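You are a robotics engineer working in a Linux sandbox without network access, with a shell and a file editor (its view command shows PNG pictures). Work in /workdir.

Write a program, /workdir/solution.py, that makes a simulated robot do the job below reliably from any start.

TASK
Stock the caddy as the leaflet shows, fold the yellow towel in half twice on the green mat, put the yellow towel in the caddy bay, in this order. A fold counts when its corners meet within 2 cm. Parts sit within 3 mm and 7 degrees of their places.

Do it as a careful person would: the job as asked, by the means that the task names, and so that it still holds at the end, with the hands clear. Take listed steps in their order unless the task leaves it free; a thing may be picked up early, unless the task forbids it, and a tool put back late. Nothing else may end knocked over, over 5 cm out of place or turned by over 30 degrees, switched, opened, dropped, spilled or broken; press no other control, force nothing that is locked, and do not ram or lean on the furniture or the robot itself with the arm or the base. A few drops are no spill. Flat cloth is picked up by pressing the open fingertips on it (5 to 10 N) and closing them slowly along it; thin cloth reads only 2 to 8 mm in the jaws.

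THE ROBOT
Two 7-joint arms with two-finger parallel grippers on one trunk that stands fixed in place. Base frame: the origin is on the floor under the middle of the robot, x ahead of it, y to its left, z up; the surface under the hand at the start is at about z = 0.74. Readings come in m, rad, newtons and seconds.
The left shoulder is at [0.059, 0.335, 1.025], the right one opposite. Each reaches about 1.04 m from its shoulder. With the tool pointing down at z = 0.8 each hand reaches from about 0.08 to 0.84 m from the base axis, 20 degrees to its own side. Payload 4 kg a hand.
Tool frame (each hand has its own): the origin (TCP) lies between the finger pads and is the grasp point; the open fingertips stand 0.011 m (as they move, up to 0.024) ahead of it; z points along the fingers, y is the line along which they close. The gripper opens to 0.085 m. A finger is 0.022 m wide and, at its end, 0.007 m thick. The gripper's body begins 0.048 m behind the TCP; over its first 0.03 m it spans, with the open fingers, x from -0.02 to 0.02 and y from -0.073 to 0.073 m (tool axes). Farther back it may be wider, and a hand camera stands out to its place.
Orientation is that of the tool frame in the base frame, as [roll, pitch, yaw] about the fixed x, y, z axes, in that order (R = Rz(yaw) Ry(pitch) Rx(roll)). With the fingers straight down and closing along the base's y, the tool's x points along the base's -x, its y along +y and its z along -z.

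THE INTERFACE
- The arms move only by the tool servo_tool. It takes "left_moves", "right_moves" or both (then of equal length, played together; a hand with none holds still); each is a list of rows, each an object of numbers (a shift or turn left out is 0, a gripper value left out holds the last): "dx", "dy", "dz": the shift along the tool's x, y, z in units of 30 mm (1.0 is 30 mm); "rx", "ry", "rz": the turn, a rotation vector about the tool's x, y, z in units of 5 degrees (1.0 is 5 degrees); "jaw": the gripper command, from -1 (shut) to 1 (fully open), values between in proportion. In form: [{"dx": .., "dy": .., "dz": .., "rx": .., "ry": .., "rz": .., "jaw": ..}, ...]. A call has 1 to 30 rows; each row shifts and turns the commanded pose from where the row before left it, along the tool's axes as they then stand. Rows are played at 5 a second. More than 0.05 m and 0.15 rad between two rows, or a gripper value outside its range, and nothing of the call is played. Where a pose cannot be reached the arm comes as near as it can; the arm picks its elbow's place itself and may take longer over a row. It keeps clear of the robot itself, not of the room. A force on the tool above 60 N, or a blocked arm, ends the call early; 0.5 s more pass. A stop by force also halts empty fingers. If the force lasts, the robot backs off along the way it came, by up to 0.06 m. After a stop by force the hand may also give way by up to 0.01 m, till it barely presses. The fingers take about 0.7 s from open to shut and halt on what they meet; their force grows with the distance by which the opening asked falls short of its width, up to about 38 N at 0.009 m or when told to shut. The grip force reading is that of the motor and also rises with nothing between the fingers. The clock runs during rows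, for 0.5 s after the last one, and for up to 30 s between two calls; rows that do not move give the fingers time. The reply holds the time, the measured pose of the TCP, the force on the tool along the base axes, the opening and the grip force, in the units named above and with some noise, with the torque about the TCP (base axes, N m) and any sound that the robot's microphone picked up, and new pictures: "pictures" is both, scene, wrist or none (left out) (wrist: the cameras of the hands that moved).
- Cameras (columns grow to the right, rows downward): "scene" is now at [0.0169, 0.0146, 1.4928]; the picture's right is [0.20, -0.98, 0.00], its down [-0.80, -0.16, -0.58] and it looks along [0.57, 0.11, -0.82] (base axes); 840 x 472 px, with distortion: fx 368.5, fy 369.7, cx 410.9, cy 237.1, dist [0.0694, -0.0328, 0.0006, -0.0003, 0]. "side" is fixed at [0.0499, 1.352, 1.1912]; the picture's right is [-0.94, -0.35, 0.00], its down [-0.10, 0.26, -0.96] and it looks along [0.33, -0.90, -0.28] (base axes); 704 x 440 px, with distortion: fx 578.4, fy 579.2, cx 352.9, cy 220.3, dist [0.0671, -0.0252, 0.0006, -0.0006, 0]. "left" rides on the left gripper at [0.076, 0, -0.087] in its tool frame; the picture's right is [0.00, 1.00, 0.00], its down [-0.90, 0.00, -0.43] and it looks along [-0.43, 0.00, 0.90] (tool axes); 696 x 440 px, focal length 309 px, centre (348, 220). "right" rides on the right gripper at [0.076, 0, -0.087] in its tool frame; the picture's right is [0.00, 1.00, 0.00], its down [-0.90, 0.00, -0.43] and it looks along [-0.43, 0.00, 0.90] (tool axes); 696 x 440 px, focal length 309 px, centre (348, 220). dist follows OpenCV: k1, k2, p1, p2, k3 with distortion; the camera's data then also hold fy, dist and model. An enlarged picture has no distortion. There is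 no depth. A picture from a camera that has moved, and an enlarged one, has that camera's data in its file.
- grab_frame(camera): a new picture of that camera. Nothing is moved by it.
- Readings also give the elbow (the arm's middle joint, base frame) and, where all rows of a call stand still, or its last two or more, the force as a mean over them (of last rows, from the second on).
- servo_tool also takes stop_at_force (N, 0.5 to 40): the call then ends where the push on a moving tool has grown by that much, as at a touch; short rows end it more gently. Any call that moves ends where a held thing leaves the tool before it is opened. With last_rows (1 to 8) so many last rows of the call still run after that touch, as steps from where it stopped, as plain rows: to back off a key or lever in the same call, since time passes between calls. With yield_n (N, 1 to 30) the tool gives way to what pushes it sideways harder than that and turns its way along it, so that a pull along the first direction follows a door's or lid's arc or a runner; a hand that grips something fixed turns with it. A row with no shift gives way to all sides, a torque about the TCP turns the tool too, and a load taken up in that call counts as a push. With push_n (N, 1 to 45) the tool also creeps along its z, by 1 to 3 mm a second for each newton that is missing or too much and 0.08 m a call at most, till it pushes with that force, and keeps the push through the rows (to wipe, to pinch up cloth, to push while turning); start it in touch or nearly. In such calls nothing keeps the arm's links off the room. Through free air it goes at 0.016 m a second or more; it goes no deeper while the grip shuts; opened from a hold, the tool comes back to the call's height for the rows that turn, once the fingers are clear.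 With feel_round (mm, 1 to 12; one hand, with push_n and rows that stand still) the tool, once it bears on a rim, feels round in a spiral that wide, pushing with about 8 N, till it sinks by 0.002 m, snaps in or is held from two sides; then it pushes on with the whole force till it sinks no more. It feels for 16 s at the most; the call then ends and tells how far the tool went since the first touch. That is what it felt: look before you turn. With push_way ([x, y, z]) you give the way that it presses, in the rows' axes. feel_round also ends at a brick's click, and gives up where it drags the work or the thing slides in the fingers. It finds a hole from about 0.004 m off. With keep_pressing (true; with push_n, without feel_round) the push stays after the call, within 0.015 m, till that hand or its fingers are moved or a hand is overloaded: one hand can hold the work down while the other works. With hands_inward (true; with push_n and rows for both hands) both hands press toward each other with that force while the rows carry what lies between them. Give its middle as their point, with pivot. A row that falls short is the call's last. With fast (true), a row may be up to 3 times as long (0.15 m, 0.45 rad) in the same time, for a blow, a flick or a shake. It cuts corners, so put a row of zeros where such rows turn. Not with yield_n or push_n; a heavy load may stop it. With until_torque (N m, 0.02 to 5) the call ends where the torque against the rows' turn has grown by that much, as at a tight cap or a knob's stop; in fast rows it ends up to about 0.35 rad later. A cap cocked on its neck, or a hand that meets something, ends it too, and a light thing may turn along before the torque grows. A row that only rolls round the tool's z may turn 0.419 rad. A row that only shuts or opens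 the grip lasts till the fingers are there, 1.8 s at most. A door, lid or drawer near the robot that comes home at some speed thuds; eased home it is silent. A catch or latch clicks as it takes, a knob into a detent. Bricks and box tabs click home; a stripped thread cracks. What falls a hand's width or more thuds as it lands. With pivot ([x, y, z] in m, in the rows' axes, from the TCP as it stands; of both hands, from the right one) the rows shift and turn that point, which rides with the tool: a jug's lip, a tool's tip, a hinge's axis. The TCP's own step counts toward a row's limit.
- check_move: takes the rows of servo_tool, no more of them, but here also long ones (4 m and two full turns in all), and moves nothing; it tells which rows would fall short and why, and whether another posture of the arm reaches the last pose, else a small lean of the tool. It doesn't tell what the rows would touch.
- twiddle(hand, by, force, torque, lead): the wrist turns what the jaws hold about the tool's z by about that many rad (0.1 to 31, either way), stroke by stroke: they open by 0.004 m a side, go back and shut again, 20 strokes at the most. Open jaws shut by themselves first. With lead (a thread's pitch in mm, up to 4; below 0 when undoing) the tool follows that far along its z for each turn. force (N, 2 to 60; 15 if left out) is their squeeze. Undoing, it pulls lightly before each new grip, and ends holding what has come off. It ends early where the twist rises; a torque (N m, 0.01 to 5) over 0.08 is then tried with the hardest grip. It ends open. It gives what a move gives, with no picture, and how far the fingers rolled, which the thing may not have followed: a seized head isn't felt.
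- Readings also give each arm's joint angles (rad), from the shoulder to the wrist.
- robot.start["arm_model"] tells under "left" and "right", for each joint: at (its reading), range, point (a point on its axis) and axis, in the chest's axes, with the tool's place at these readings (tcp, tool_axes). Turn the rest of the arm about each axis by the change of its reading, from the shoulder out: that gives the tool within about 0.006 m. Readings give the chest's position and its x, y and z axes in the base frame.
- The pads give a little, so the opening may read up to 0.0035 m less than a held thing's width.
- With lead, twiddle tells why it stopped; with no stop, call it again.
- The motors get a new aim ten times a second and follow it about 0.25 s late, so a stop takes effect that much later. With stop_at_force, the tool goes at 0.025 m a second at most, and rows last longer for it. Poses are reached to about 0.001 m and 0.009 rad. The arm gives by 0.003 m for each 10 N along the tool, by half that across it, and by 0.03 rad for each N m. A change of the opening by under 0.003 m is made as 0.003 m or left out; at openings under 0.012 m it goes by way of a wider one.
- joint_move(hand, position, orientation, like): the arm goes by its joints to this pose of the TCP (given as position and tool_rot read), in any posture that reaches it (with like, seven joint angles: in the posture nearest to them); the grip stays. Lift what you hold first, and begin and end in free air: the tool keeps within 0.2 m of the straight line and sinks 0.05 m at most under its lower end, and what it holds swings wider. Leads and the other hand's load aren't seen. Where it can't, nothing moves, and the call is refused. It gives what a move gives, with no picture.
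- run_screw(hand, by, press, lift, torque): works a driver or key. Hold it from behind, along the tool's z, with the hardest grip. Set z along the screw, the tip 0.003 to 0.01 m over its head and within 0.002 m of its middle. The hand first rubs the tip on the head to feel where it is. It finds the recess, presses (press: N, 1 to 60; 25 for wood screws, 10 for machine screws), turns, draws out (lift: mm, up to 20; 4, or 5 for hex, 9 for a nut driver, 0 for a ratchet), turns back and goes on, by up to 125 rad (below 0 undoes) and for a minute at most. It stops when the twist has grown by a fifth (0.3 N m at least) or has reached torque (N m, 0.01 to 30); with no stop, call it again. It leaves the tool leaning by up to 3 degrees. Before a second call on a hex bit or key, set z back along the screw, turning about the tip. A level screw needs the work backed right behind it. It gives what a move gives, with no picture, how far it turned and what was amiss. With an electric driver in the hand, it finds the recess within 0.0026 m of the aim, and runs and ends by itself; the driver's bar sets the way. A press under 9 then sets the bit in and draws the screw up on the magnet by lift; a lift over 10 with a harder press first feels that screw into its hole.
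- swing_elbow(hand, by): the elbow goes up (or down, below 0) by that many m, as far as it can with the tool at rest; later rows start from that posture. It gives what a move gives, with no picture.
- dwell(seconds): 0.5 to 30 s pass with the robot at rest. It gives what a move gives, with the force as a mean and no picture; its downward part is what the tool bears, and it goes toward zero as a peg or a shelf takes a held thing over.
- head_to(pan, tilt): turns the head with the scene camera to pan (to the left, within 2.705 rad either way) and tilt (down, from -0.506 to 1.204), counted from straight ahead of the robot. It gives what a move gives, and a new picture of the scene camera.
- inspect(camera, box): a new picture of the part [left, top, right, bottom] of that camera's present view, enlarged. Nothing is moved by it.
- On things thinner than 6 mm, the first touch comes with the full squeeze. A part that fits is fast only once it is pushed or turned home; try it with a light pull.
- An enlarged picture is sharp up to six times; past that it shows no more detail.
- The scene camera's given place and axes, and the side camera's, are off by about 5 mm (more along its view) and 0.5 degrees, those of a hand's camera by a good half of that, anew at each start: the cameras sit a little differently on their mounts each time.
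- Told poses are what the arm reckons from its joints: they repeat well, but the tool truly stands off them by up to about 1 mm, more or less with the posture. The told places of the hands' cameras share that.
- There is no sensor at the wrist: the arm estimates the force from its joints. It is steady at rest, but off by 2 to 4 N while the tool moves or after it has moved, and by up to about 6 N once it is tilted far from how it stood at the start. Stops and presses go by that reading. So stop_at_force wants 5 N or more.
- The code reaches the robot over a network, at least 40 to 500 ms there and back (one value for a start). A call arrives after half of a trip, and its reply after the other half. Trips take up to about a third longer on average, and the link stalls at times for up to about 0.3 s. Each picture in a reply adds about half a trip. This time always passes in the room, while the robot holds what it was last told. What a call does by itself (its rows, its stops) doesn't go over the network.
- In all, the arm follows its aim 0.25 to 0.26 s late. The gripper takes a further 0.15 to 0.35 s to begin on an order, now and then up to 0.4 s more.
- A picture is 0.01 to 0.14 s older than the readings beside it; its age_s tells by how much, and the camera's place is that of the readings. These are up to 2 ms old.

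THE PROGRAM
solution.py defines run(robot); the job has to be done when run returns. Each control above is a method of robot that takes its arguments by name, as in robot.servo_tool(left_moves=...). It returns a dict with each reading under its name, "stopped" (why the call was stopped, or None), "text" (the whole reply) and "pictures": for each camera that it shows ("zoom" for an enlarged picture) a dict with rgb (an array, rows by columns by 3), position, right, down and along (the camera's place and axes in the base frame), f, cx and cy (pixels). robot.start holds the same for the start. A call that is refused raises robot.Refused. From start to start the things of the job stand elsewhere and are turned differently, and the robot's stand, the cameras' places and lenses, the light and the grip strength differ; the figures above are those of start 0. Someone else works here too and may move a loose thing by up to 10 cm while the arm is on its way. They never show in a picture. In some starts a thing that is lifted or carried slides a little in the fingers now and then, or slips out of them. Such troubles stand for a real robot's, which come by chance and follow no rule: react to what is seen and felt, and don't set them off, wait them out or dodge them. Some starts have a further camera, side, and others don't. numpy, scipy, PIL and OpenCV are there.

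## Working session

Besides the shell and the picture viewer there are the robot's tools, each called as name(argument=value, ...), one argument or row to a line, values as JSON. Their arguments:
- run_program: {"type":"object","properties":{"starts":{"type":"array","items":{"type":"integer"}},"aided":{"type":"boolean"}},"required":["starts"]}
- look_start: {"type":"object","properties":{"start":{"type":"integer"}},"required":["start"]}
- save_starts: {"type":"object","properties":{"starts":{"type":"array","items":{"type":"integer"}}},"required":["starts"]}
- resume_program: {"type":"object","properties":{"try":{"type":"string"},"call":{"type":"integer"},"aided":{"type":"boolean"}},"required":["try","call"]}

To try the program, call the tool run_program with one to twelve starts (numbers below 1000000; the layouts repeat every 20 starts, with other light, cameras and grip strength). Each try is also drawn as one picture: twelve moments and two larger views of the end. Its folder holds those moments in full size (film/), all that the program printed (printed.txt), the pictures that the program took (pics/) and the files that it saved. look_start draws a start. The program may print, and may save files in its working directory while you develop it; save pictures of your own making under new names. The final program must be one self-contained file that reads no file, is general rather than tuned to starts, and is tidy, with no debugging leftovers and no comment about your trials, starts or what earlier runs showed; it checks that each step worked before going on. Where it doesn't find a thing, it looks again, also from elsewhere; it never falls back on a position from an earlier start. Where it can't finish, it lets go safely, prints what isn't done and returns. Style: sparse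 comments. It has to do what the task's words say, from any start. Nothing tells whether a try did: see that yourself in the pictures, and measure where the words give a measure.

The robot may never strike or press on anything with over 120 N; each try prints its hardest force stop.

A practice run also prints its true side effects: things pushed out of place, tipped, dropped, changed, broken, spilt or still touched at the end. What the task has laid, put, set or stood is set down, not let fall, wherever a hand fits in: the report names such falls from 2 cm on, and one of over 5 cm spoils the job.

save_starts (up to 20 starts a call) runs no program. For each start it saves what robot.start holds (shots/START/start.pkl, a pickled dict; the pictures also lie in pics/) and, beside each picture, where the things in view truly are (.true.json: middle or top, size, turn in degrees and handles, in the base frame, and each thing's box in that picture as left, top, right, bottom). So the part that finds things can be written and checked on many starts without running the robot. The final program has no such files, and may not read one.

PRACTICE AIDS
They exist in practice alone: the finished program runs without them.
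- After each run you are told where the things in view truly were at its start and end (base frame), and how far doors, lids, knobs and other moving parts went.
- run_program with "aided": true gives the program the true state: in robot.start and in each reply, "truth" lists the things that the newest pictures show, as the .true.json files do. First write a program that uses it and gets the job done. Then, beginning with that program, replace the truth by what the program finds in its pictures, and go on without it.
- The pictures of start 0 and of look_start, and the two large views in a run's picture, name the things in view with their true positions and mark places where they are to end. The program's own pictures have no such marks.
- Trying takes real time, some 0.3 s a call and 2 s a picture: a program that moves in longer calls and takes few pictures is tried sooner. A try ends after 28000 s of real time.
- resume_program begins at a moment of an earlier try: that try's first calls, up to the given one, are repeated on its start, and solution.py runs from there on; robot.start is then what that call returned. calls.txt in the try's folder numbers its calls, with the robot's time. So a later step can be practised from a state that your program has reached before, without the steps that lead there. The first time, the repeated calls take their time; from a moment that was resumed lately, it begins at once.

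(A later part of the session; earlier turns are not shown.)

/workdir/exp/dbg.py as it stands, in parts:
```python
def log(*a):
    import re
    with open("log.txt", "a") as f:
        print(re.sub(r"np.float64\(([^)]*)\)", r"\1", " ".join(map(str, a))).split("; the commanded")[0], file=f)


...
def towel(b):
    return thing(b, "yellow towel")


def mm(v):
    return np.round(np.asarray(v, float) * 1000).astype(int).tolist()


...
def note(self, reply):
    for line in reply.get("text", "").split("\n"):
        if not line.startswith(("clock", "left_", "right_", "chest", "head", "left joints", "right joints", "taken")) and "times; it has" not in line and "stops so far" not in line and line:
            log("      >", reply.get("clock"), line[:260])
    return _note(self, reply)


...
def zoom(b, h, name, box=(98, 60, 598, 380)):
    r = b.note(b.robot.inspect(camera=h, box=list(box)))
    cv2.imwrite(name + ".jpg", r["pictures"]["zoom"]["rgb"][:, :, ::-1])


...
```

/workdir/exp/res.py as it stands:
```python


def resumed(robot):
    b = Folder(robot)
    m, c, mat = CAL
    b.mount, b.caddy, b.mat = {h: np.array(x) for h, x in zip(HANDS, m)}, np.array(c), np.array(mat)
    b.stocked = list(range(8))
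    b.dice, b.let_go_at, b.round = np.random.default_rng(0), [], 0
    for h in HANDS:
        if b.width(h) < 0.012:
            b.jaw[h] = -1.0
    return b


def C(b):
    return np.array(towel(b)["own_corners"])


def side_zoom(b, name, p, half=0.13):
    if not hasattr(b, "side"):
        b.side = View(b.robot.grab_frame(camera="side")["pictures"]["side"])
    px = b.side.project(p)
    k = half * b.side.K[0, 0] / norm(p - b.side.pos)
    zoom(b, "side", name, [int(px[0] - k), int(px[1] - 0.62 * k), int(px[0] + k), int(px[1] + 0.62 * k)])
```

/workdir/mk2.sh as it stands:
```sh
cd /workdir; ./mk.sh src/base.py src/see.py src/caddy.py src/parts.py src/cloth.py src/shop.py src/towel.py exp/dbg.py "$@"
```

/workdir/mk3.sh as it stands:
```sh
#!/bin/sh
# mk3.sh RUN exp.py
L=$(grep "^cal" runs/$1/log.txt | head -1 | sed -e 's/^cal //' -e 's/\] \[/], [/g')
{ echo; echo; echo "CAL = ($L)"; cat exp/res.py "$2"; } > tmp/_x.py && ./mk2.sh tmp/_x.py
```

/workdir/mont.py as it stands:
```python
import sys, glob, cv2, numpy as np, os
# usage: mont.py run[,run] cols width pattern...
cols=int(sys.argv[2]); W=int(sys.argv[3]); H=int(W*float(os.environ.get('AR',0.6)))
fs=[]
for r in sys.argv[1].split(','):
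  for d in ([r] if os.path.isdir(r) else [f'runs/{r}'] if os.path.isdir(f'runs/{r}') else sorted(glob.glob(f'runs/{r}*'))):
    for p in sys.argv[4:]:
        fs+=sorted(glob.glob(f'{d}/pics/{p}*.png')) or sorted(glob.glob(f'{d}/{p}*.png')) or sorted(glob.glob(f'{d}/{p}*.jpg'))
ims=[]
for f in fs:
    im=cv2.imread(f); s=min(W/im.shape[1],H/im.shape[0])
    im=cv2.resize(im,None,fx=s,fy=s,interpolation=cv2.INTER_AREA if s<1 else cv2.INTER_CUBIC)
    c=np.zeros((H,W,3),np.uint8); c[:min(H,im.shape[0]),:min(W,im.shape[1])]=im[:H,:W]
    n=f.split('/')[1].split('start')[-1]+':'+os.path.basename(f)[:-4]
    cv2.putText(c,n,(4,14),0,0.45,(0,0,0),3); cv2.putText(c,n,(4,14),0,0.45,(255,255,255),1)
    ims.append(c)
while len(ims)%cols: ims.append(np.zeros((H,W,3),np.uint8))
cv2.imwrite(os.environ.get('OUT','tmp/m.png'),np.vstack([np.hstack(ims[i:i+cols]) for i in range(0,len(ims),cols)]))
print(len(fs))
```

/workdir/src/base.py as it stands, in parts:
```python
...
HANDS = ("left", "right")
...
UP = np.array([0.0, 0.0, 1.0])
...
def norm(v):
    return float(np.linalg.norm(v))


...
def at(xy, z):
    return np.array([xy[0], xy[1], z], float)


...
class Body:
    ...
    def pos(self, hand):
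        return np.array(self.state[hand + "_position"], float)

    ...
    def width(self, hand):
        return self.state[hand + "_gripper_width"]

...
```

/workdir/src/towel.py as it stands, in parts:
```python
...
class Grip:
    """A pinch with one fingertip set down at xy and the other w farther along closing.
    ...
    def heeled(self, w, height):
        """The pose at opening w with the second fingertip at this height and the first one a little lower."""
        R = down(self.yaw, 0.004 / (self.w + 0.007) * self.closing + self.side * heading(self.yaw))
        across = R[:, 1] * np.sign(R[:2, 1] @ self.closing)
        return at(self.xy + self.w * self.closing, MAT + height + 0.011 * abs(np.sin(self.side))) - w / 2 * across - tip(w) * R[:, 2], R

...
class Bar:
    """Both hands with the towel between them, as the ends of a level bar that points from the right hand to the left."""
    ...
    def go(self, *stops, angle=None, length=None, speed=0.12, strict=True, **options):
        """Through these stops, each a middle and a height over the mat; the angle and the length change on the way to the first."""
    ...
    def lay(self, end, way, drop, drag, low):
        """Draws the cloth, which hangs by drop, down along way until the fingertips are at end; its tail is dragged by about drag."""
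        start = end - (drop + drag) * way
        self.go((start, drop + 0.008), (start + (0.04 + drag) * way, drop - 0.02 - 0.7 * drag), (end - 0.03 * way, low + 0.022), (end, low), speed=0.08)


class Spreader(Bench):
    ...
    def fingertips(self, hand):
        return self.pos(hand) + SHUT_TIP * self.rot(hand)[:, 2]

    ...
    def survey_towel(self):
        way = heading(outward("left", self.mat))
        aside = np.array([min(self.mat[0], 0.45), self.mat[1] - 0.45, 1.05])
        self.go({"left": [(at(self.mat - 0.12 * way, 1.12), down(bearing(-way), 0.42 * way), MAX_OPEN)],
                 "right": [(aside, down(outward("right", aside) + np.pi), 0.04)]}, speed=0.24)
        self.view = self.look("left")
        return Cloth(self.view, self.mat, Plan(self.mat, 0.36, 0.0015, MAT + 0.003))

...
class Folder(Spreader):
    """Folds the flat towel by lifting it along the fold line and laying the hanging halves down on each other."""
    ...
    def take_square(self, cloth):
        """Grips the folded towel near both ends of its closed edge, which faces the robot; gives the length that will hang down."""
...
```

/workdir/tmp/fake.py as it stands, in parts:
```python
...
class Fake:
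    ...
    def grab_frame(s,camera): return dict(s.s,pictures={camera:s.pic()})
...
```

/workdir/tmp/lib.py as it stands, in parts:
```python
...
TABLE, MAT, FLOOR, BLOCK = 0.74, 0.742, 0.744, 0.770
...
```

View /workdir/tmp/m.png

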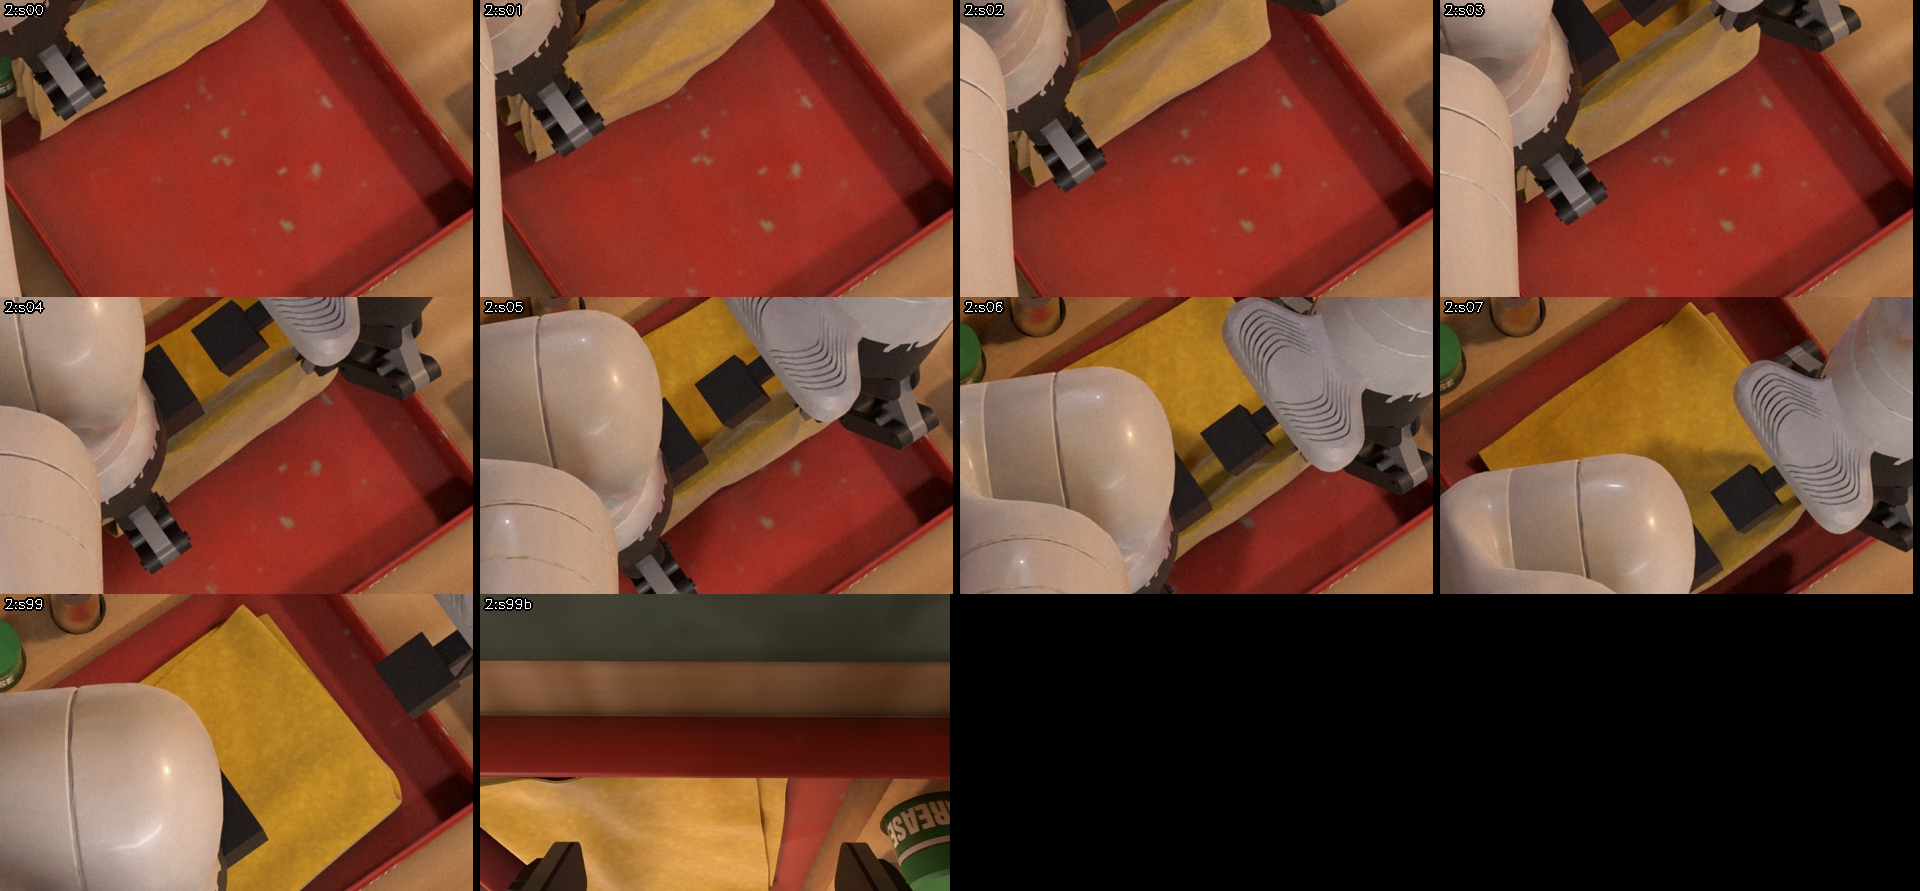

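```bash
cd /workdir; cat > exp/w2.py <<'EOF'


def trace(b, tag, order=(1, 2, 3, 0), box=(258, 215, 438, 330)):
    b.n = getattr(b, "n", 0) + 1
    zoom(b, "left", "t%02d" % b.n, box)
    b.note(b.robot.grab_frame(camera="scene"))
    t = towel(b)
    log("%02d" % b.n, tag, [round(1000 * b.width(h), 1) for h in HANDS], mm(b.fingertips("left") - [0, 0, MAT]), t and mm(C(b)[list(order)] - [0, 0, MAT]))


_ways = Grip.ways


def outward_ways(self, hand, *a, **k):
    found = _ways(self, hand, *a, **k)
    return [w for w in found if hand == "right" or np.sin(w.yaw) < 0] or found


Grip.ways = outward_ways


def clamp(self, grips):
    self.go({h: [g.heeled(g.w, z) for z in (0.035, 0.01)] for h, g in grips.items()}, speed=0.1)
    trace(self, "low")
    for k in range(4):
        paths = {}
        for h, g in grips.items():
            widths = np.r_[g.w, np.linspace(g.w, 0.014, 4)]
            dz = self.pos(h)[2] - g.heeled(widths[k], 0.01)[0][2]
            p, R = g.heeled(widths[k + 1], 0.01)
            paths[h] = [(None, None, widths[k + 1])] + [(p + dz * UP, R)] * (1 if k else 3)
        self.go(paths, push_n=5)
        trace(self, "plough")
    steps = np.array([(0, 0.5), (2, 1), (4, 1.5), (4, 1.5), (4, 2), (4, 2)]) / 1000
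    self.go({h: [(self.pos(h) + at(d * g.closing, z), None, 0.0) for d, z in steps] for h, g in grips.items()})
    trace(self, "shut")
    self.go({h: [(self.pos(h) + 0.02 * UP,)] for h in grips}, speed=0.04)
    trace(self, "up")


Folder.clamp = clamp


def run(robot):
    b = resumed(robot)
    cloth = b.survey_towel()
    log(mm(C(b)[[1, 2, 3, 0]] - [0, 0, MAT]))
    drop = b.take_square(cloth)
    bar = Bar(b)
    bar.go((bar.middle + 0.03 * X, 0.08), speed=0.1)
    trace(b, "80")
    end = np.array([max(b.mat[0] - 0.16, 0.41), b.mat[1] - 0.06])
    bar.go((bar.middle + 0.06 * X, drop + 0.02), (end + (drop + 0.02) * X, drop + 0.05), angle=np.pi / 2, speed=0.1)
    trace(b, "hang", box=(198, 60, 498, 330))
    bar.lay(end, -X, drop, 0.02, 0.012)
    trace(b, "laid")
    b.go({h: [(b.pos(h) - at(0.01 * X, 0), None, 0.02)] + [(None,)] * 4 for h in HANDS})
    trace(b, "open")
    b.go({h: [(b.pos(h) + 0.03 * UP,)] for h in HANDS}, speed=0.06)
    trace(b, "off", box=(258, 150, 438, 265))
EOF
./mk3.sh 040_start2 exp/w2.py
```

```text
(no output)
```

resume_program(
  try="040_start2",
  call=227,
  aided=true,
)

```text
start 2: the program ran to its end; ended at 418 s after 41 calls; force stops 0; side effects: none; picture: runs/042_start2/film.png
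truly, at the start (base frame, m): mix oil bottle middle [0.653, -0.395, 0.789], turned 4.0 degrees; mix oil bottle middle [0.807, -0.191, 0.789], turned 58.0 degrees; fuel stabilizer bottle middle [0.624, -0.325, 0.796], turned 168.0 degrees; grease jar middle [0.693, -0.293, 0.769], turned 135.0 degrees; plug socket middle [0.507, -0.323, 0.771], turned -20.0 degrees; long spark plug middle [0.46, -0.282, 0.787], turned 0.0 degrees; long spark plug middle [0.46, -0.33, 0.787], turned 0.0 degrees; tire gauge middle [0.46, -0.378, 0.808], turned 0.0 degrees; yellow towel middle [0.576, 0.245, 0.768], its own corners [[0.554, 0.264, 0.743], [0.529, 0.163, 0.757], [0.51, 0.177, 0.762], [0.645, 0.297, 0.743]], 19% lying open; caddy bay top [0.519, -0.11, 0.744], turned -90.0 degrees; tractor caddy middle [0.575, -0.11, 0.757], turned -90.0 degrees
truly, at the end (base frame, m): mix oil bottle middle [0.702, -0.027, 0.793], turned 64.0 degrees; mix oil bottle middle [0.702, -0.087, 0.793], turned 119.0 degrees; fuel stabilizer bottle middle [0.702, -0.148, 0.8], turned -132.0 degrees; grease jar middle [0.641, -0.032, 0.773], turned 134.0 degrees; plug socket middle [0.641, -0.089, 0.775], turned -60.0 degrees; long spark plug middle [0.641, -0.193, 0.787], turned 30.0 degrees; long spark plug middle [0.641, -0.142, 0.787], turned -30.0 degrees; tire gauge middle [0.702, -0.2, 0.807], turned 30.0 degrees; yellow towel middle [0.502, 0.164, 0.746], its own corners [[0.565, 0.24, 0.751], [0.561, 0.243, 0.743], [0.58, 0.244, 0.749], [0.581, 0.234, 0.75]], 27% lying open; green mat top [0.6, 0.235, 0.742], turned -90.0 degrees; caddy bay top [0.519, -0.11, 0.744], turned -90.0 degrees; tractor caddy middle [0.575, -0.11, 0.757], turned -90.0 degrees; starter pawl box middle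 [0.5, 0.6, 0.75], turned 7.0 degrees
```

```bash
cd /workdir; R=$(ls runs | tail -1); echo $R; cat runs/$R/log.txt; AR=0.64 python3 mont.py $R 4 480 t
```

```text
042_start2
[[567, 240, 1], [579, 243, 7], [583, 238, 7], [580, 239, 9]]
   toe moved [3, -3]
   toe moved [4, 0]
01 low [32.8, 28.0] [440, 228, 8] [[567, 240, 1], [579, 243, 7], [583, 238, 7], [580, 239, 9]]
02 plough [32.8, 28.0] [442, 227, 2] [[567, 240, 1], [579, 243, 7], [583, 238, 7], [580, 239, 9]]
03 plough [26.9, 24.0] [444, 227, 3] [[567, 240, 1], [579, 243, 7], [583, 238, 7], [580, 239, 9]]
04 plough [20.3, 19.5] [447, 227, 4] [[567, 240, 1], [579, 243, 7], [583, 238, 7], [579, 238, 9]]
05 plough [15.2, 14.1] [448, 228, 4] [[567, 240, 1], [579, 243, 7], [582, 238, 6], [576, 239, 9]]
06 shut [4.5, 6.1] [454, 228, 8] [[567, 240, 1], [579, 243, 7], [583, 238, 7], [570, 242, 9]]
07 up [3.5, 4.8] [454, 227, 24] [[567, 240, 1], [579, 243, 7], [583, 238, 7], [569, 242, 9]]
08 80 [3.5, 5.1] [484, 228, 80] [[563, 240, 1], [577, 243, 5], [581, 237, 5], [567, 240, 7]]
09 hang [3.5, 4.8] [602, 227, 181] [[582, 244, 59], [602, 238, 40], [606, 231, 41], [606, 236, 60]]
10 laid [3.5, 5.1] [453, 227, 12] [[565, 242, 1], [584, 245, 6], [586, 236, 8], [570, 242, 9]]
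11 open [20.3, 20.0] [442, 227, 12] [[561, 243, 1], [580, 244, 7], [581, 234, 7], [565, 240, 9]]
12 off [20.3, 20.0] [442, 228, 42] [[561, 243, 1], [580, 244, 7], [581, 234, 8], [565, 240, 9]]
12
```

View /workdir/tmp/m.png

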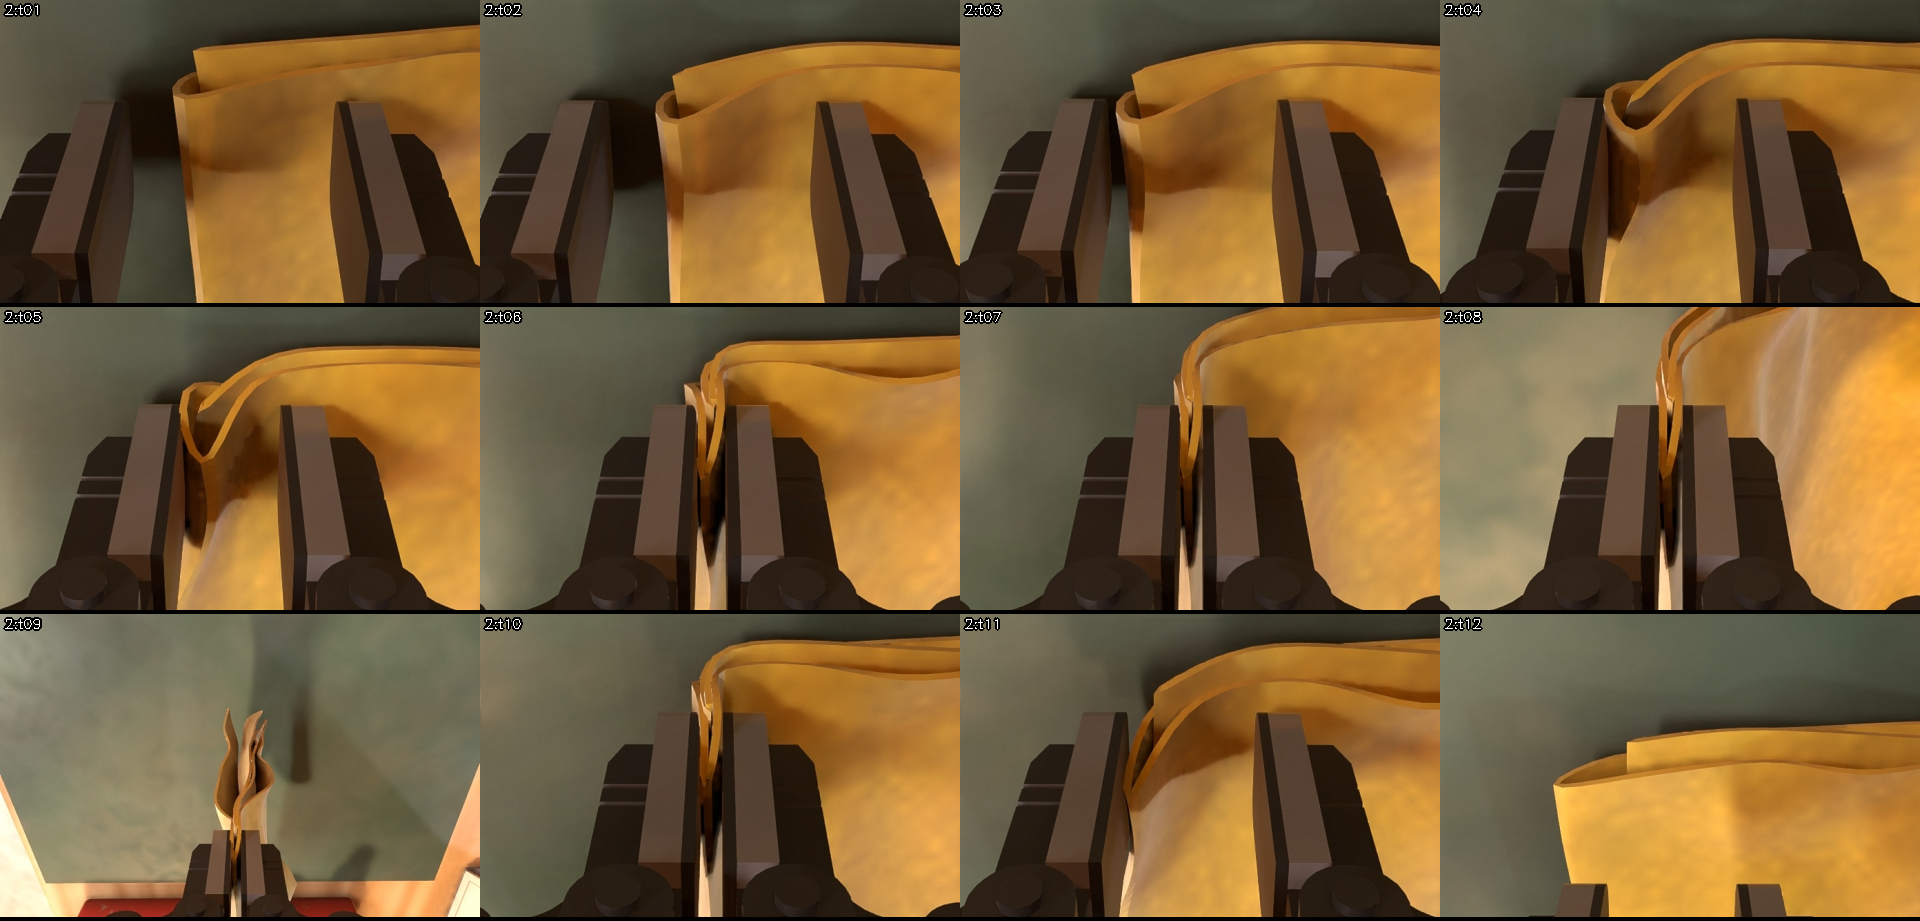

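```bash
cd /workdir; cat > exp/w3.py <<'EOF'


def trace(b, tag, box=(258, 215, 438, 330), pic=True):
    b.n = getattr(b, "n", 0) + 1
    if pic:
        zoom(b, "left", "t%02d" % b.n, box)
    b.note(b.robot.grab_frame(camera="scene"))
    t = towel(b)
    if t and not hasattr(b, "order"):
        b.order = list(np.argsort(C(b)[:, 2] + 1e-4 * np.arange(4)))
    c = C(b)[b.order] - [0, 0, MAT]
    log("%02d" % b.n, tag, [round(1000 * b.width(h), 1) for h in HANDS], mm(b.fingertips("left") - [0, 0, MAT]), mm(c), "max", mm(np.linalg.norm(c[:, None] - c, axis=-1).max()))


_ways = Grip.ways


def outward_ways(self, hand, *a, **k):
    found = _ways(self, hand, *a, **k)
    return [w for w in found if hand == "right" or np.sin(w.yaw) < 0] or found


Grip.ways = outward_ways


def clamp(self, grips):
    for h, d in zip(HANDS, V["depth"]):
        grips[h].w = d + 0.007
    self.go({h: [(*g.heeled(g.w, z), g.w) for z in (0.035, 0.01)] for h, g in grips.items()}, speed=0.1)
    paths = {}
    for h, g in grips.items():
        widths = np.linspace(g.w, 0.005, V.get("n", 8))
        shifts = np.linspace(0, V["drift"], len(widths))
        poses = [(g.heeled(v, 0.01)[0] + at(s * g.closing, 0), g.heeled(v, 0.01)[1]) for v, s in zip(widths, shifts)]
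        paths[h] = [(*poses[0], g.w)] * 5 + [(*p, w) for p, w in zip(poses, [*widths[1:-1], 0.0, 0.0])] + [(None,)] * 3
    self.go(paths, push_n=V["force"])
    trace(self, "shut")
    self.go({h: [(self.pos(h) + 0.02 * UP,)] for h in grips}, speed=0.04)
    trace(self, "up")


Folder.clamp = clamp


def run(robot):
    b = resumed(robot)
    cloth = b.survey_towel()
    log(V)
    trace(b, "before", pic=False)
    drop = b.take_square(cloth) + 0.026 - V["depth"][0] - V["drift"]
    bar = Bar(b)
    end = np.array([max(b.mat[0] - 0.16, 0.41), b.mat[1] - 0.06])
    bar.go((bar.middle + 0.03 * X, 0.08), (bar.middle + 0.09 * X, drop + 0.02), (end + (drop + 0.02) * X, drop + 0.05), angle=np.pi / 2, speed=0.1)
    trace(b, "hang", pic=False)
    bar.lay(end, -X, drop, 0.012, 0.012)
    b.go({h: [(b.pos(h) - at(0.01 * X, 0), None, 0.02)] + [(None,)] * 4 + [(b.pos(h) - at(0.01 * X, -0.03),)] for h in HANDS}, speed=0.06)
    trace(b, "off", box=(258, 150, 438, 265))
EOF
cat > var.sh <<'EOF'
#!/bin/sh
# var.sh RUN exp.py "dict"
{ echo; echo; echo "V = dict($3)"; cat "$2"; } > tmp/_v.py && ./mk3.sh $1 tmp/_v.py
EOF
chmod +x var.sh; ./var.sh 040_start2 exp/w3.py "depth=(0.026,0.022), force=10, drift=0.0"
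```

```text
(no output)
```

resume_program(
  try="040_start2",
  call=227,
  aided=true,
)

```text
start 2: the program ran to its end; ended at 407 s after 19 calls; force stops 0; side effects: none; picture: runs/043_start2/film.png
truly, at the start (base frame, m): mix oil bottle middle [0.653, -0.395, 0.789], turned 4.0 degrees; mix oil bottle middle [0.807, -0.191, 0.789], turned 58.0 degrees; fuel stabilizer bottle middle [0.624, -0.325, 0.796], turned 168.0 degrees; grease jar middle [0.693, -0.293, 0.769], turned 135.0 degrees; plug socket middle [0.507, -0.323, 0.771], turned -20.0 degrees; long spark plug middle [0.46, -0.282, 0.787], turned 0.0 degrees; long spark plug middle [0.46, -0.33, 0.787], turned 0.0 degrees; tire gauge middle [0.46, -0.378, 0.808], turned 0.0 degrees; yellow towel middle [0.576, 0.245, 0.768], its own corners [[0.554, 0.264, 0.743], [0.529, 0.163, 0.757], [0.51, 0.177, 0.762], [0.645, 0.297, 0.743]], 19% lying open; caddy bay top [0.519, -0.11, 0.744], turned -90.0 degrees; tractor caddy middle [0.575, -0.11, 0.757], turned -90.0 degrees
truly, at the end (base frame, m): mix oil bottle middle [0.702, -0.027, 0.793], turned 64.0 degrees; mix oil bottle middle [0.702, -0.087, 0.793], turned 119.0 degrees; fuel stabilizer bottle middle [0.702, -0.148, 0.8], turned -132.0 degrees; grease jar middle [0.641, -0.032, 0.773], turned 134.0 degrees; plug socket middle [0.641, -0.089, 0.775], turned -60.0 degrees; long spark plug middle [0.641, -0.193, 0.787], turned 30.0 degrees; long spark plug middle [0.641, -0.142, 0.787], turned -30.0 degrees; tire gauge middle [0.702, -0.2, 0.807], turned 30.0 degrees; yellow towel middle [0.501, 0.164, 0.746], its own corners [[0.559, 0.247, 0.753], [0.561, 0.241, 0.743], [0.573, 0.243, 0.75], [0.578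, 0.237, 0.751]], 27% lying open; green mat top [0.6, 0.235, 0.742], turned -90.0 degrees; caddy bay top [0.519, -0.11, 0.744], turned -90.0 degrees; tractor caddy middle [0.575, -0.11, 0.757], turned -90.0 degrees; starter pawl box middle [0.5, 0.6, 0.75], turned 7.0 degrees
```

```bash
cd /workdir; ./var.sh 040_start2 exp/w3.py "depth=(0.024,0.020), force=10, drift=0.008"
```

```text
(no output)
```

resume_program(
  try="040_start2",
  call=227,
  aided=true,
)

```text
start 2: the program ran to its end; ended at 406 s after 19 calls; force stops 0; side effects: none; picture: runs/044_start2/film.png
truly, at the start (base frame, m): mix oil bottle middle [0.653, -0.395, 0.789], turned 4.0 degrees; mix oil bottle middle [0.807, -0.191, 0.789], turned 58.0 degrees; fuel stabilizer bottle middle [0.624, -0.325, 0.796], turned 168.0 degrees; grease jar middle [0.693, -0.293, 0.769], turned 135.0 degrees; plug socket middle [0.507, -0.323, 0.771], turned -20.0 degrees; long spark plug middle [0.46, -0.282, 0.787], turned 0.0 degrees; long spark plug middle [0.46, -0.33, 0.787], turned 0.0 degrees; tire gauge middle [0.46, -0.378, 0.808], turned 0.0 degrees; yellow towel middle [0.576, 0.245, 0.768], its own corners [[0.554, 0.264, 0.743], [0.529, 0.163, 0.757], [0.51, 0.177, 0.762], [0.645, 0.297, 0.743]], 19% lying open; caddy bay top [0.519, -0.11, 0.744], turned -90.0 degrees; tractor caddy middle [0.575, -0.11, 0.757], turned -90.0 degrees
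truly, at the end (base frame, m): mix oil bottle middle [0.702, -0.027, 0.793], turned 64.0 degrees; mix oil bottle middle [0.702, -0.087, 0.793], turned 119.0 degrees; fuel stabilizer bottle middle [0.702, -0.148, 0.8], turned -132.0 degrees; grease jar middle [0.641, -0.032, 0.773], turned 134.0 degrees; plug socket middle [0.641, -0.089, 0.775], turned -60.0 degrees; long spark plug middle [0.641, -0.193, 0.787], turned 30.0 degrees; long spark plug middle [0.641, -0.142, 0.787], turned -30.0 degrees; tire gauge middle [0.702, -0.2, 0.807], turned 30.0 degrees; yellow towel middle [0.509, 0.159, 0.747], its own corners [[0.574, 0.245, 0.747], [0.56, 0.232, 0.743], [0.588, 0.231, 0.746], [0.593, 0.227, 0.747]], 27% lying open; green mat top [0.6, 0.235, 0.742], turned -90.0 degrees; caddy bay top [0.519, -0.11, 0.744], turned -90.0 degrees; tractor caddy middle [0.575, -0.11, 0.757], turned -90.0 degrees; starter pawl box middle [0.5, 0.6, 0.75], turned 7.0 degrees
```

```bash
cd /workdir; ./var.sh 040_start2 exp/w3.py "depth=(0.034,0.028), force=10, drift=0.004"
```

```text
(no output)
```

resume_program(
  try="040_start2",
  call=227,
  aided=true,
)

```text
start 2: the program ran to its end; ended at 407 s after 19 calls; force stops 0; side effects: none; picture: runs/045_start2/film.png
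truly, at the start (base frame, m): mix oil bottle middle [0.653, -0.395, 0.789], turned 4.0 degrees; mix oil bottle middle [0.807, -0.191, 0.789], turned 58.0 degrees; fuel stabilizer bottle middle [0.624, -0.325, 0.796], turned 168.0 degrees; grease jar middle [0.693, -0.293, 0.769], turned 135.0 degrees; plug socket middle [0.507, -0.323, 0.771], turned -20.0 degrees; long spark plug middle [0.46, -0.282, 0.787], turned 0.0 degrees; long spark plug middle [0.46, -0.33, 0.787], turned 0.0 degrees; tire gauge middle [0.46, -0.378, 0.808], turned 0.0 degrees; yellow towel middle [0.576, 0.245, 0.768], its own corners [[0.554, 0.264, 0.743], [0.529, 0.163, 0.757], [0.51, 0.177, 0.762], [0.645, 0.297, 0.743]], 19% lying open; caddy bay top [0.519, -0.11, 0.744], turned -90.0 degrees; tractor caddy middle [0.575, -0.11, 0.757], turned -90.0 degrees
truly, at the end (base frame, m): mix oil bottle middle [0.702, -0.027, 0.793], turned 64.0 degrees; mix oil bottle middle [0.702, -0.087, 0.793], turned 119.0 degrees; fuel stabilizer bottle middle [0.702, -0.148, 0.8], turned -132.0 degrees; grease jar middle [0.641, -0.032, 0.773], turned 134.0 degrees; plug socket middle [0.641, -0.089, 0.775], turned -60.0 degrees; long spark plug middle [0.641, -0.193, 0.787], turned 30.0 degrees; long spark plug middle [0.641, -0.142, 0.787], turned -30.0 degrees; tire gauge middle [0.702, -0.2, 0.807], turned 30.0 degrees; yellow towel middle [0.501, 0.163, 0.746], its own corners [[0.563, 0.244, 0.751], [0.569, 0.235, 0.743], [0.569, 0.245, 0.749], [0.571, 0.24, 0.749]], 26% lying open; green mat top [0.6, 0.235, 0.742], turned -90.0 degrees; caddy bay top [0.519, -0.11, 0.744], turned -90.0 degrees; tractor caddy middle [0.575, -0.11, 0.757], turned -90.0 degrees; starter pawl box middle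 [0.5, 0.6, 0.75], turned 7.0 degrees
```

```bash
cd /workdir; R=$(ls runs | tail -3); for r in $R; do echo $r; grep -v "toe mov" runs/$r/log.txt; done; AR=0.64 python3 mont.py $(echo $R | tr ' ' ',') 3 480 t
```

```text
043_start2
{'depth': (0.026, 0.022), 'force': 10, 'drift': 0.0}
01 before [85.1, 40.8] [504, 245, 356] [[567, 240, 1], [579, 243, 7], [583, 238, 7], [580, 239, 9]] max 17
02 shut [3.5, 4.5] [457, 229, 6] [[567, 241, 1], [580, 243, 6], [584, 237, 7], [571, 244, 9]] max 18
03 up [3.5, 3.5] [455, 226, 22] [[567, 241, 1], [579, 242, 7], [583, 237, 7], [570, 243, 9]] max 18
04 hang [3.5, 3.5] [602, 224, 180] [[576, 234, 49], [596, 233, 42], [604, 232, 43], [605, 240, 68]] max 35
05 off [20.3, 19.5] [442, 224, 42] [[561, 241, 1], [573, 243, 8], [578, 237, 9], [559, 247, 11]] max 22
044_start2
{'depth': (0.024, 0.02), 'force': 10, 'drift': 0.008}
01 before [85.1, 40.8] [504, 245, 356] [[567, 240, 1], [579, 243, 7], [583, 238, 7], [580, 239, 9]] max 17
02 shut [3.2, 2.4] [458, 226, 6] [[567, 240, 1], [582, 242, 5], [585, 237, 6], [578, 242, 8]] max 19
03 up [2.4, 1.9] [461, 226, 22] [[567, 240, 1], [582, 242, 6], [585, 237, 6], [578, 242, 9]] max 19
04 hang [2.4, 1.9] [596, 225, 175] [[588, 234, 40], [604, 229, 25], [611, 227, 27], [610, 243, 49]] max 28
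05 off [20.3, 20.0] [441, 224, 43] [[560, 232, 1], [588, 231, 4], [593, 227, 5], [574, 245, 5]] max 34
045_start2
{'depth': (0.034, 0.028), 'force': 10, 'drift': 0.004}
01 before [85.1, 40.8] [504, 245, 356] [[567, 240, 1], [579, 243, 7], [583, 238, 7], [580, 239, 9]] max 17
02 shut [5.1, 4.5] [466, 226, 4] [[567, 241, 1], [579, 243, 7], [582, 239, 6], [577, 240, 9]] max 16
03 up [5.1, 4.0] [467, 226, 19] [[567, 240, 1], [580, 243, 6], [583, 238, 6], [579, 239, 8]] max 17
04 hang [5.1, 4.0] [591, 224, 169] [[585, 237, 37], [600, 241, 38], [606, 234, 40], [604, 234, 51]] max 24
05 off [20.0, 20.3] [442, 224, 43] [[569, 235, 1], [569, 245, 7], [571, 240, 7], [563, 244, 9]] max 13
9
```

View /workdir/tmp/m.png

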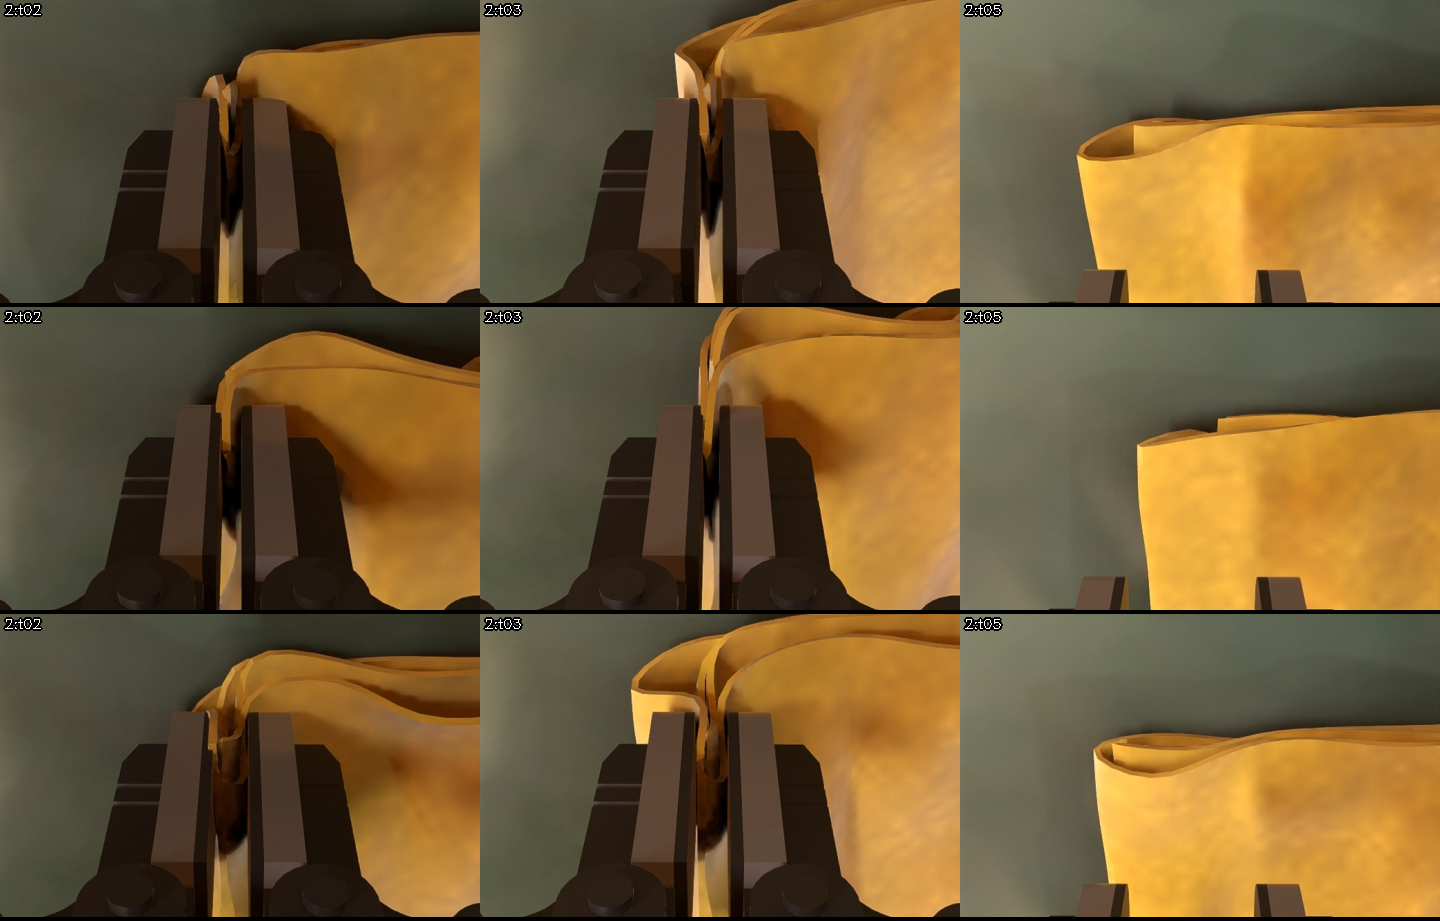

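```bash
cd /workdir; awk '/^=== 2/{p=1} p' runs/040_start4/log.txt | grep -E "^===|pinched|best|taut" | sed -e 's/short.*stray [0-9]* [0-9.]*//' | cut -c1-150; AR=1 python3 mont.py 040_start4 4 380 it04 it06 it08 it10
```

```text
=== 2 277.7 folds 0 area 0.83 box [289, 305]  [[687, 165, 749], [420, 266, 749], [402, 442, 743], [683, 413, 743]]
   best 0.296 False
   pinched [0.0, 0.0024]
=== 3 301.6 folds 0 area 0.82 box [286, 299]  [[676, 172, 746], [405, 263, 749], [398, 435, 743], [683, 413, 743]]
   best 0.258 True
   pinched [0.0024, 0.0024]
=== 4 338.3 folds 0 area 0.86 box [298, 303]  [[735, 129, 743], [676, 398, 743], [460, 428, 743], [478, 145, 757]]
   best 0.243 True
   pinched [0.0, 0.002]
=== 5 361.3 folds 0 area 0.86 box [296, 302]  [[735, 129, 743], [676, 398, 743], [458, 423, 743], [474, 133, 756]]
   best 0.309 True
   pinched [0.0024, 0.0037]
=== 6 398.5 folds 0 area 0.80 box [289, 297]  [[663, 134, 752], [626, 400, 743], [447, 460, 743], [403, 173, 757]]
   best 0.323 True
   pinched [0.0, 0.0024]
=== 7 421.0 folds 0 area 0.79 box [278, 300]  [[663, 134, 752], [626, 400, 743], [443, 456, 743], [412, 177, 757]]
   best 0.277 False
   pinched [0.0024, 0.0041]
   taut 270
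=== 8 457.4 folds 0 area 0.82 box [285, 308]  [[716, 123, 751], [602, 395, 743], [438, 406, 743], [473, 123, 759]]
   best 0.268 True
   pinched [0.0, 0.0024]
=== 9 480.4 folds 0 area 0.82 box [285, 306]  [[717, 123, 751], [602, 395, 743], [434, 398, 743], [468, 122, 759]]
   best 0.254 True
   pinched [0.0037, 0.0041]
=== 10 514.4 folds 0 area 0.77 box [271, 299]  [[698, 123, 756], [652, 407, 743], [518, 465, 743], [461, 185, 760]]
   best 0.277 True
   pinched [0.0, 0.002]
=== 11 539.3 folds 0 area 0.77 box [274, 298]  [[687, 124, 760], [652, 407, 743], [518, 462, 743], [461, 195, 763]]
   best 0.232 True
   pinched [0.0027, 0.0037]
4
```

View /workdir/tmp/m.png

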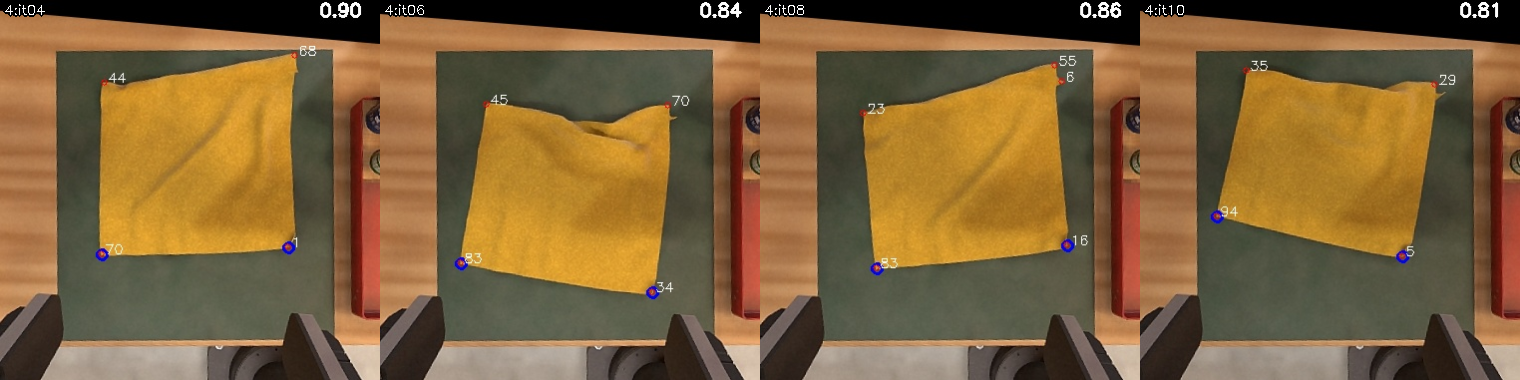

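```bash
cd /workdir; grep -h "pinched" runs/040*/log.txt runs/02[0-9]*/log.txt 2>/dev/null | tr -d '[],' | awk '{for(i=2;i<=NF;i++) c[$i]++} END{for(k in c) print k, c[k]}' | sort -n | tr '\n' ';'; echo; awk '/^=== 4/{p=1} /^=== 5/{p=0} p' runs/040_start4/log.txt | cut -c1-200; grep -n "" runs/040_start4/calls.txt | awk '$2>336 && $2<362' | cut -c1-40 | tr '\n' ';'; ls runs/040_start4/pics | awk -F_ '$1>195 && $1<230' | grep png | tr '\n' ' '
```

```text
-115 1;-101 1;-99 1;-94 1;-91 1;-76 1;-53 1;-51 2;-47 1;-44 1;-43 1;-41 1;-35 1;-33 1;-31) 2;-29) 3;-28) 5;-27 1;-27) 3;-26 1;-25) 3;-24 1;-23 2;-23) 2;-22 1;-22) 1;-21 1;-21) 1;-20 2;-19 2;-19) 1;-18) 2;-17 3;-17) 2;-16 5;-16) 1;-15 7;-15) 1;-14 2;-13 3;-12 3;-12) 2;-11 4;-11) 5;-10 4;-9 6;-9) 3;-8 6;-8) 1;-7 7;-7) 2;-6 6;-6) 3;-5 10;-4 11;-4) 6;-3 5;-3) 2;-2 12;-2) 6;-1 32;-1) 9;(0 36;(1 39;(2 37;(3 37;0 30;0) 13;0.0 27;0.0007 3;0.0008 1;0.0009 3;0.0012 4;0.0015 1;0.0016 12;0.0017 9;0.0019 3;0.002 17;0.0021 10;0.0023 35;0.0024 29;0.0027 12;0.0028 7;0.0029 34;0.0031 3;0.0032 17;0.0035 9;0.0036 8;0.0037 4;0.0039 1;0.004 2;0.0041 5;0.0043 4;0.0044 2;0.0045 4;0.0048 1;0.0049 2;0.0052 1;0.0057 1;0.0061 1;0.0065 1;0.0068 1;0.008 1;0.0081 2;0.0084 3;0.0087 1;0.0088 1;0.0093 1;0.0096 1;1 14;1) 14;2 10;2) 6;3 10;3) 2;4 5;4) 1;5 4;5) 1;6 12;6) 1;7 7;7) 2;8 6;8) 2;9 9;9) 7;10 4;10) 7;11 4;11) 6;12 1;12) 4;13 1;13) 2;14 1;14) 3;15 3;15) 2;16 1;17 2;17) 2;18) 1;20 3;21 2;24 4;24) 2;26 1;26) 3;27) 1;29 1;32 1;33 1;34 1;36 1;36) 1;39 1;43 2;52 1;53 1;63 1;66 1;
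=== 4 338.3 folds 0 area 0.86 box [298, 303] short [2, 6, 11, 1] stray 11 0.82 [[735, 129, 743], [676, 398, 743], [460, 428, 743], [478, 145, 757]]
   best 0.243 True
   down [2.2, 0.5] [4.1, 4.6] [0.0, 0.0]
   pinched [0.0, 0.002]
193:193 338.3 s servo_tool;194:194 338.6 s grab_frame;195:195 343.4 s servo_tool;196:196 343.5 s grab_frame;197:197 343.7 s grab_frame;198:198 345.1 s servo_tool;199:199 348.0 s servo_tool;200:200 350.8 s servo_tool;201:201 351.6 s servo_tool;202:202 353.0 s servo_tool;203:203 355.2 s servo_tool;204:204 356.8 s servo_tool;205:205 357.8 s servo_tool;206:206 361.3 s servo_tool;207:207 361.4 s grab_frame;197_left.png 199_left.png 200_right.png 211_left.png 213_left.png 214_right.png 228_left.png 
```

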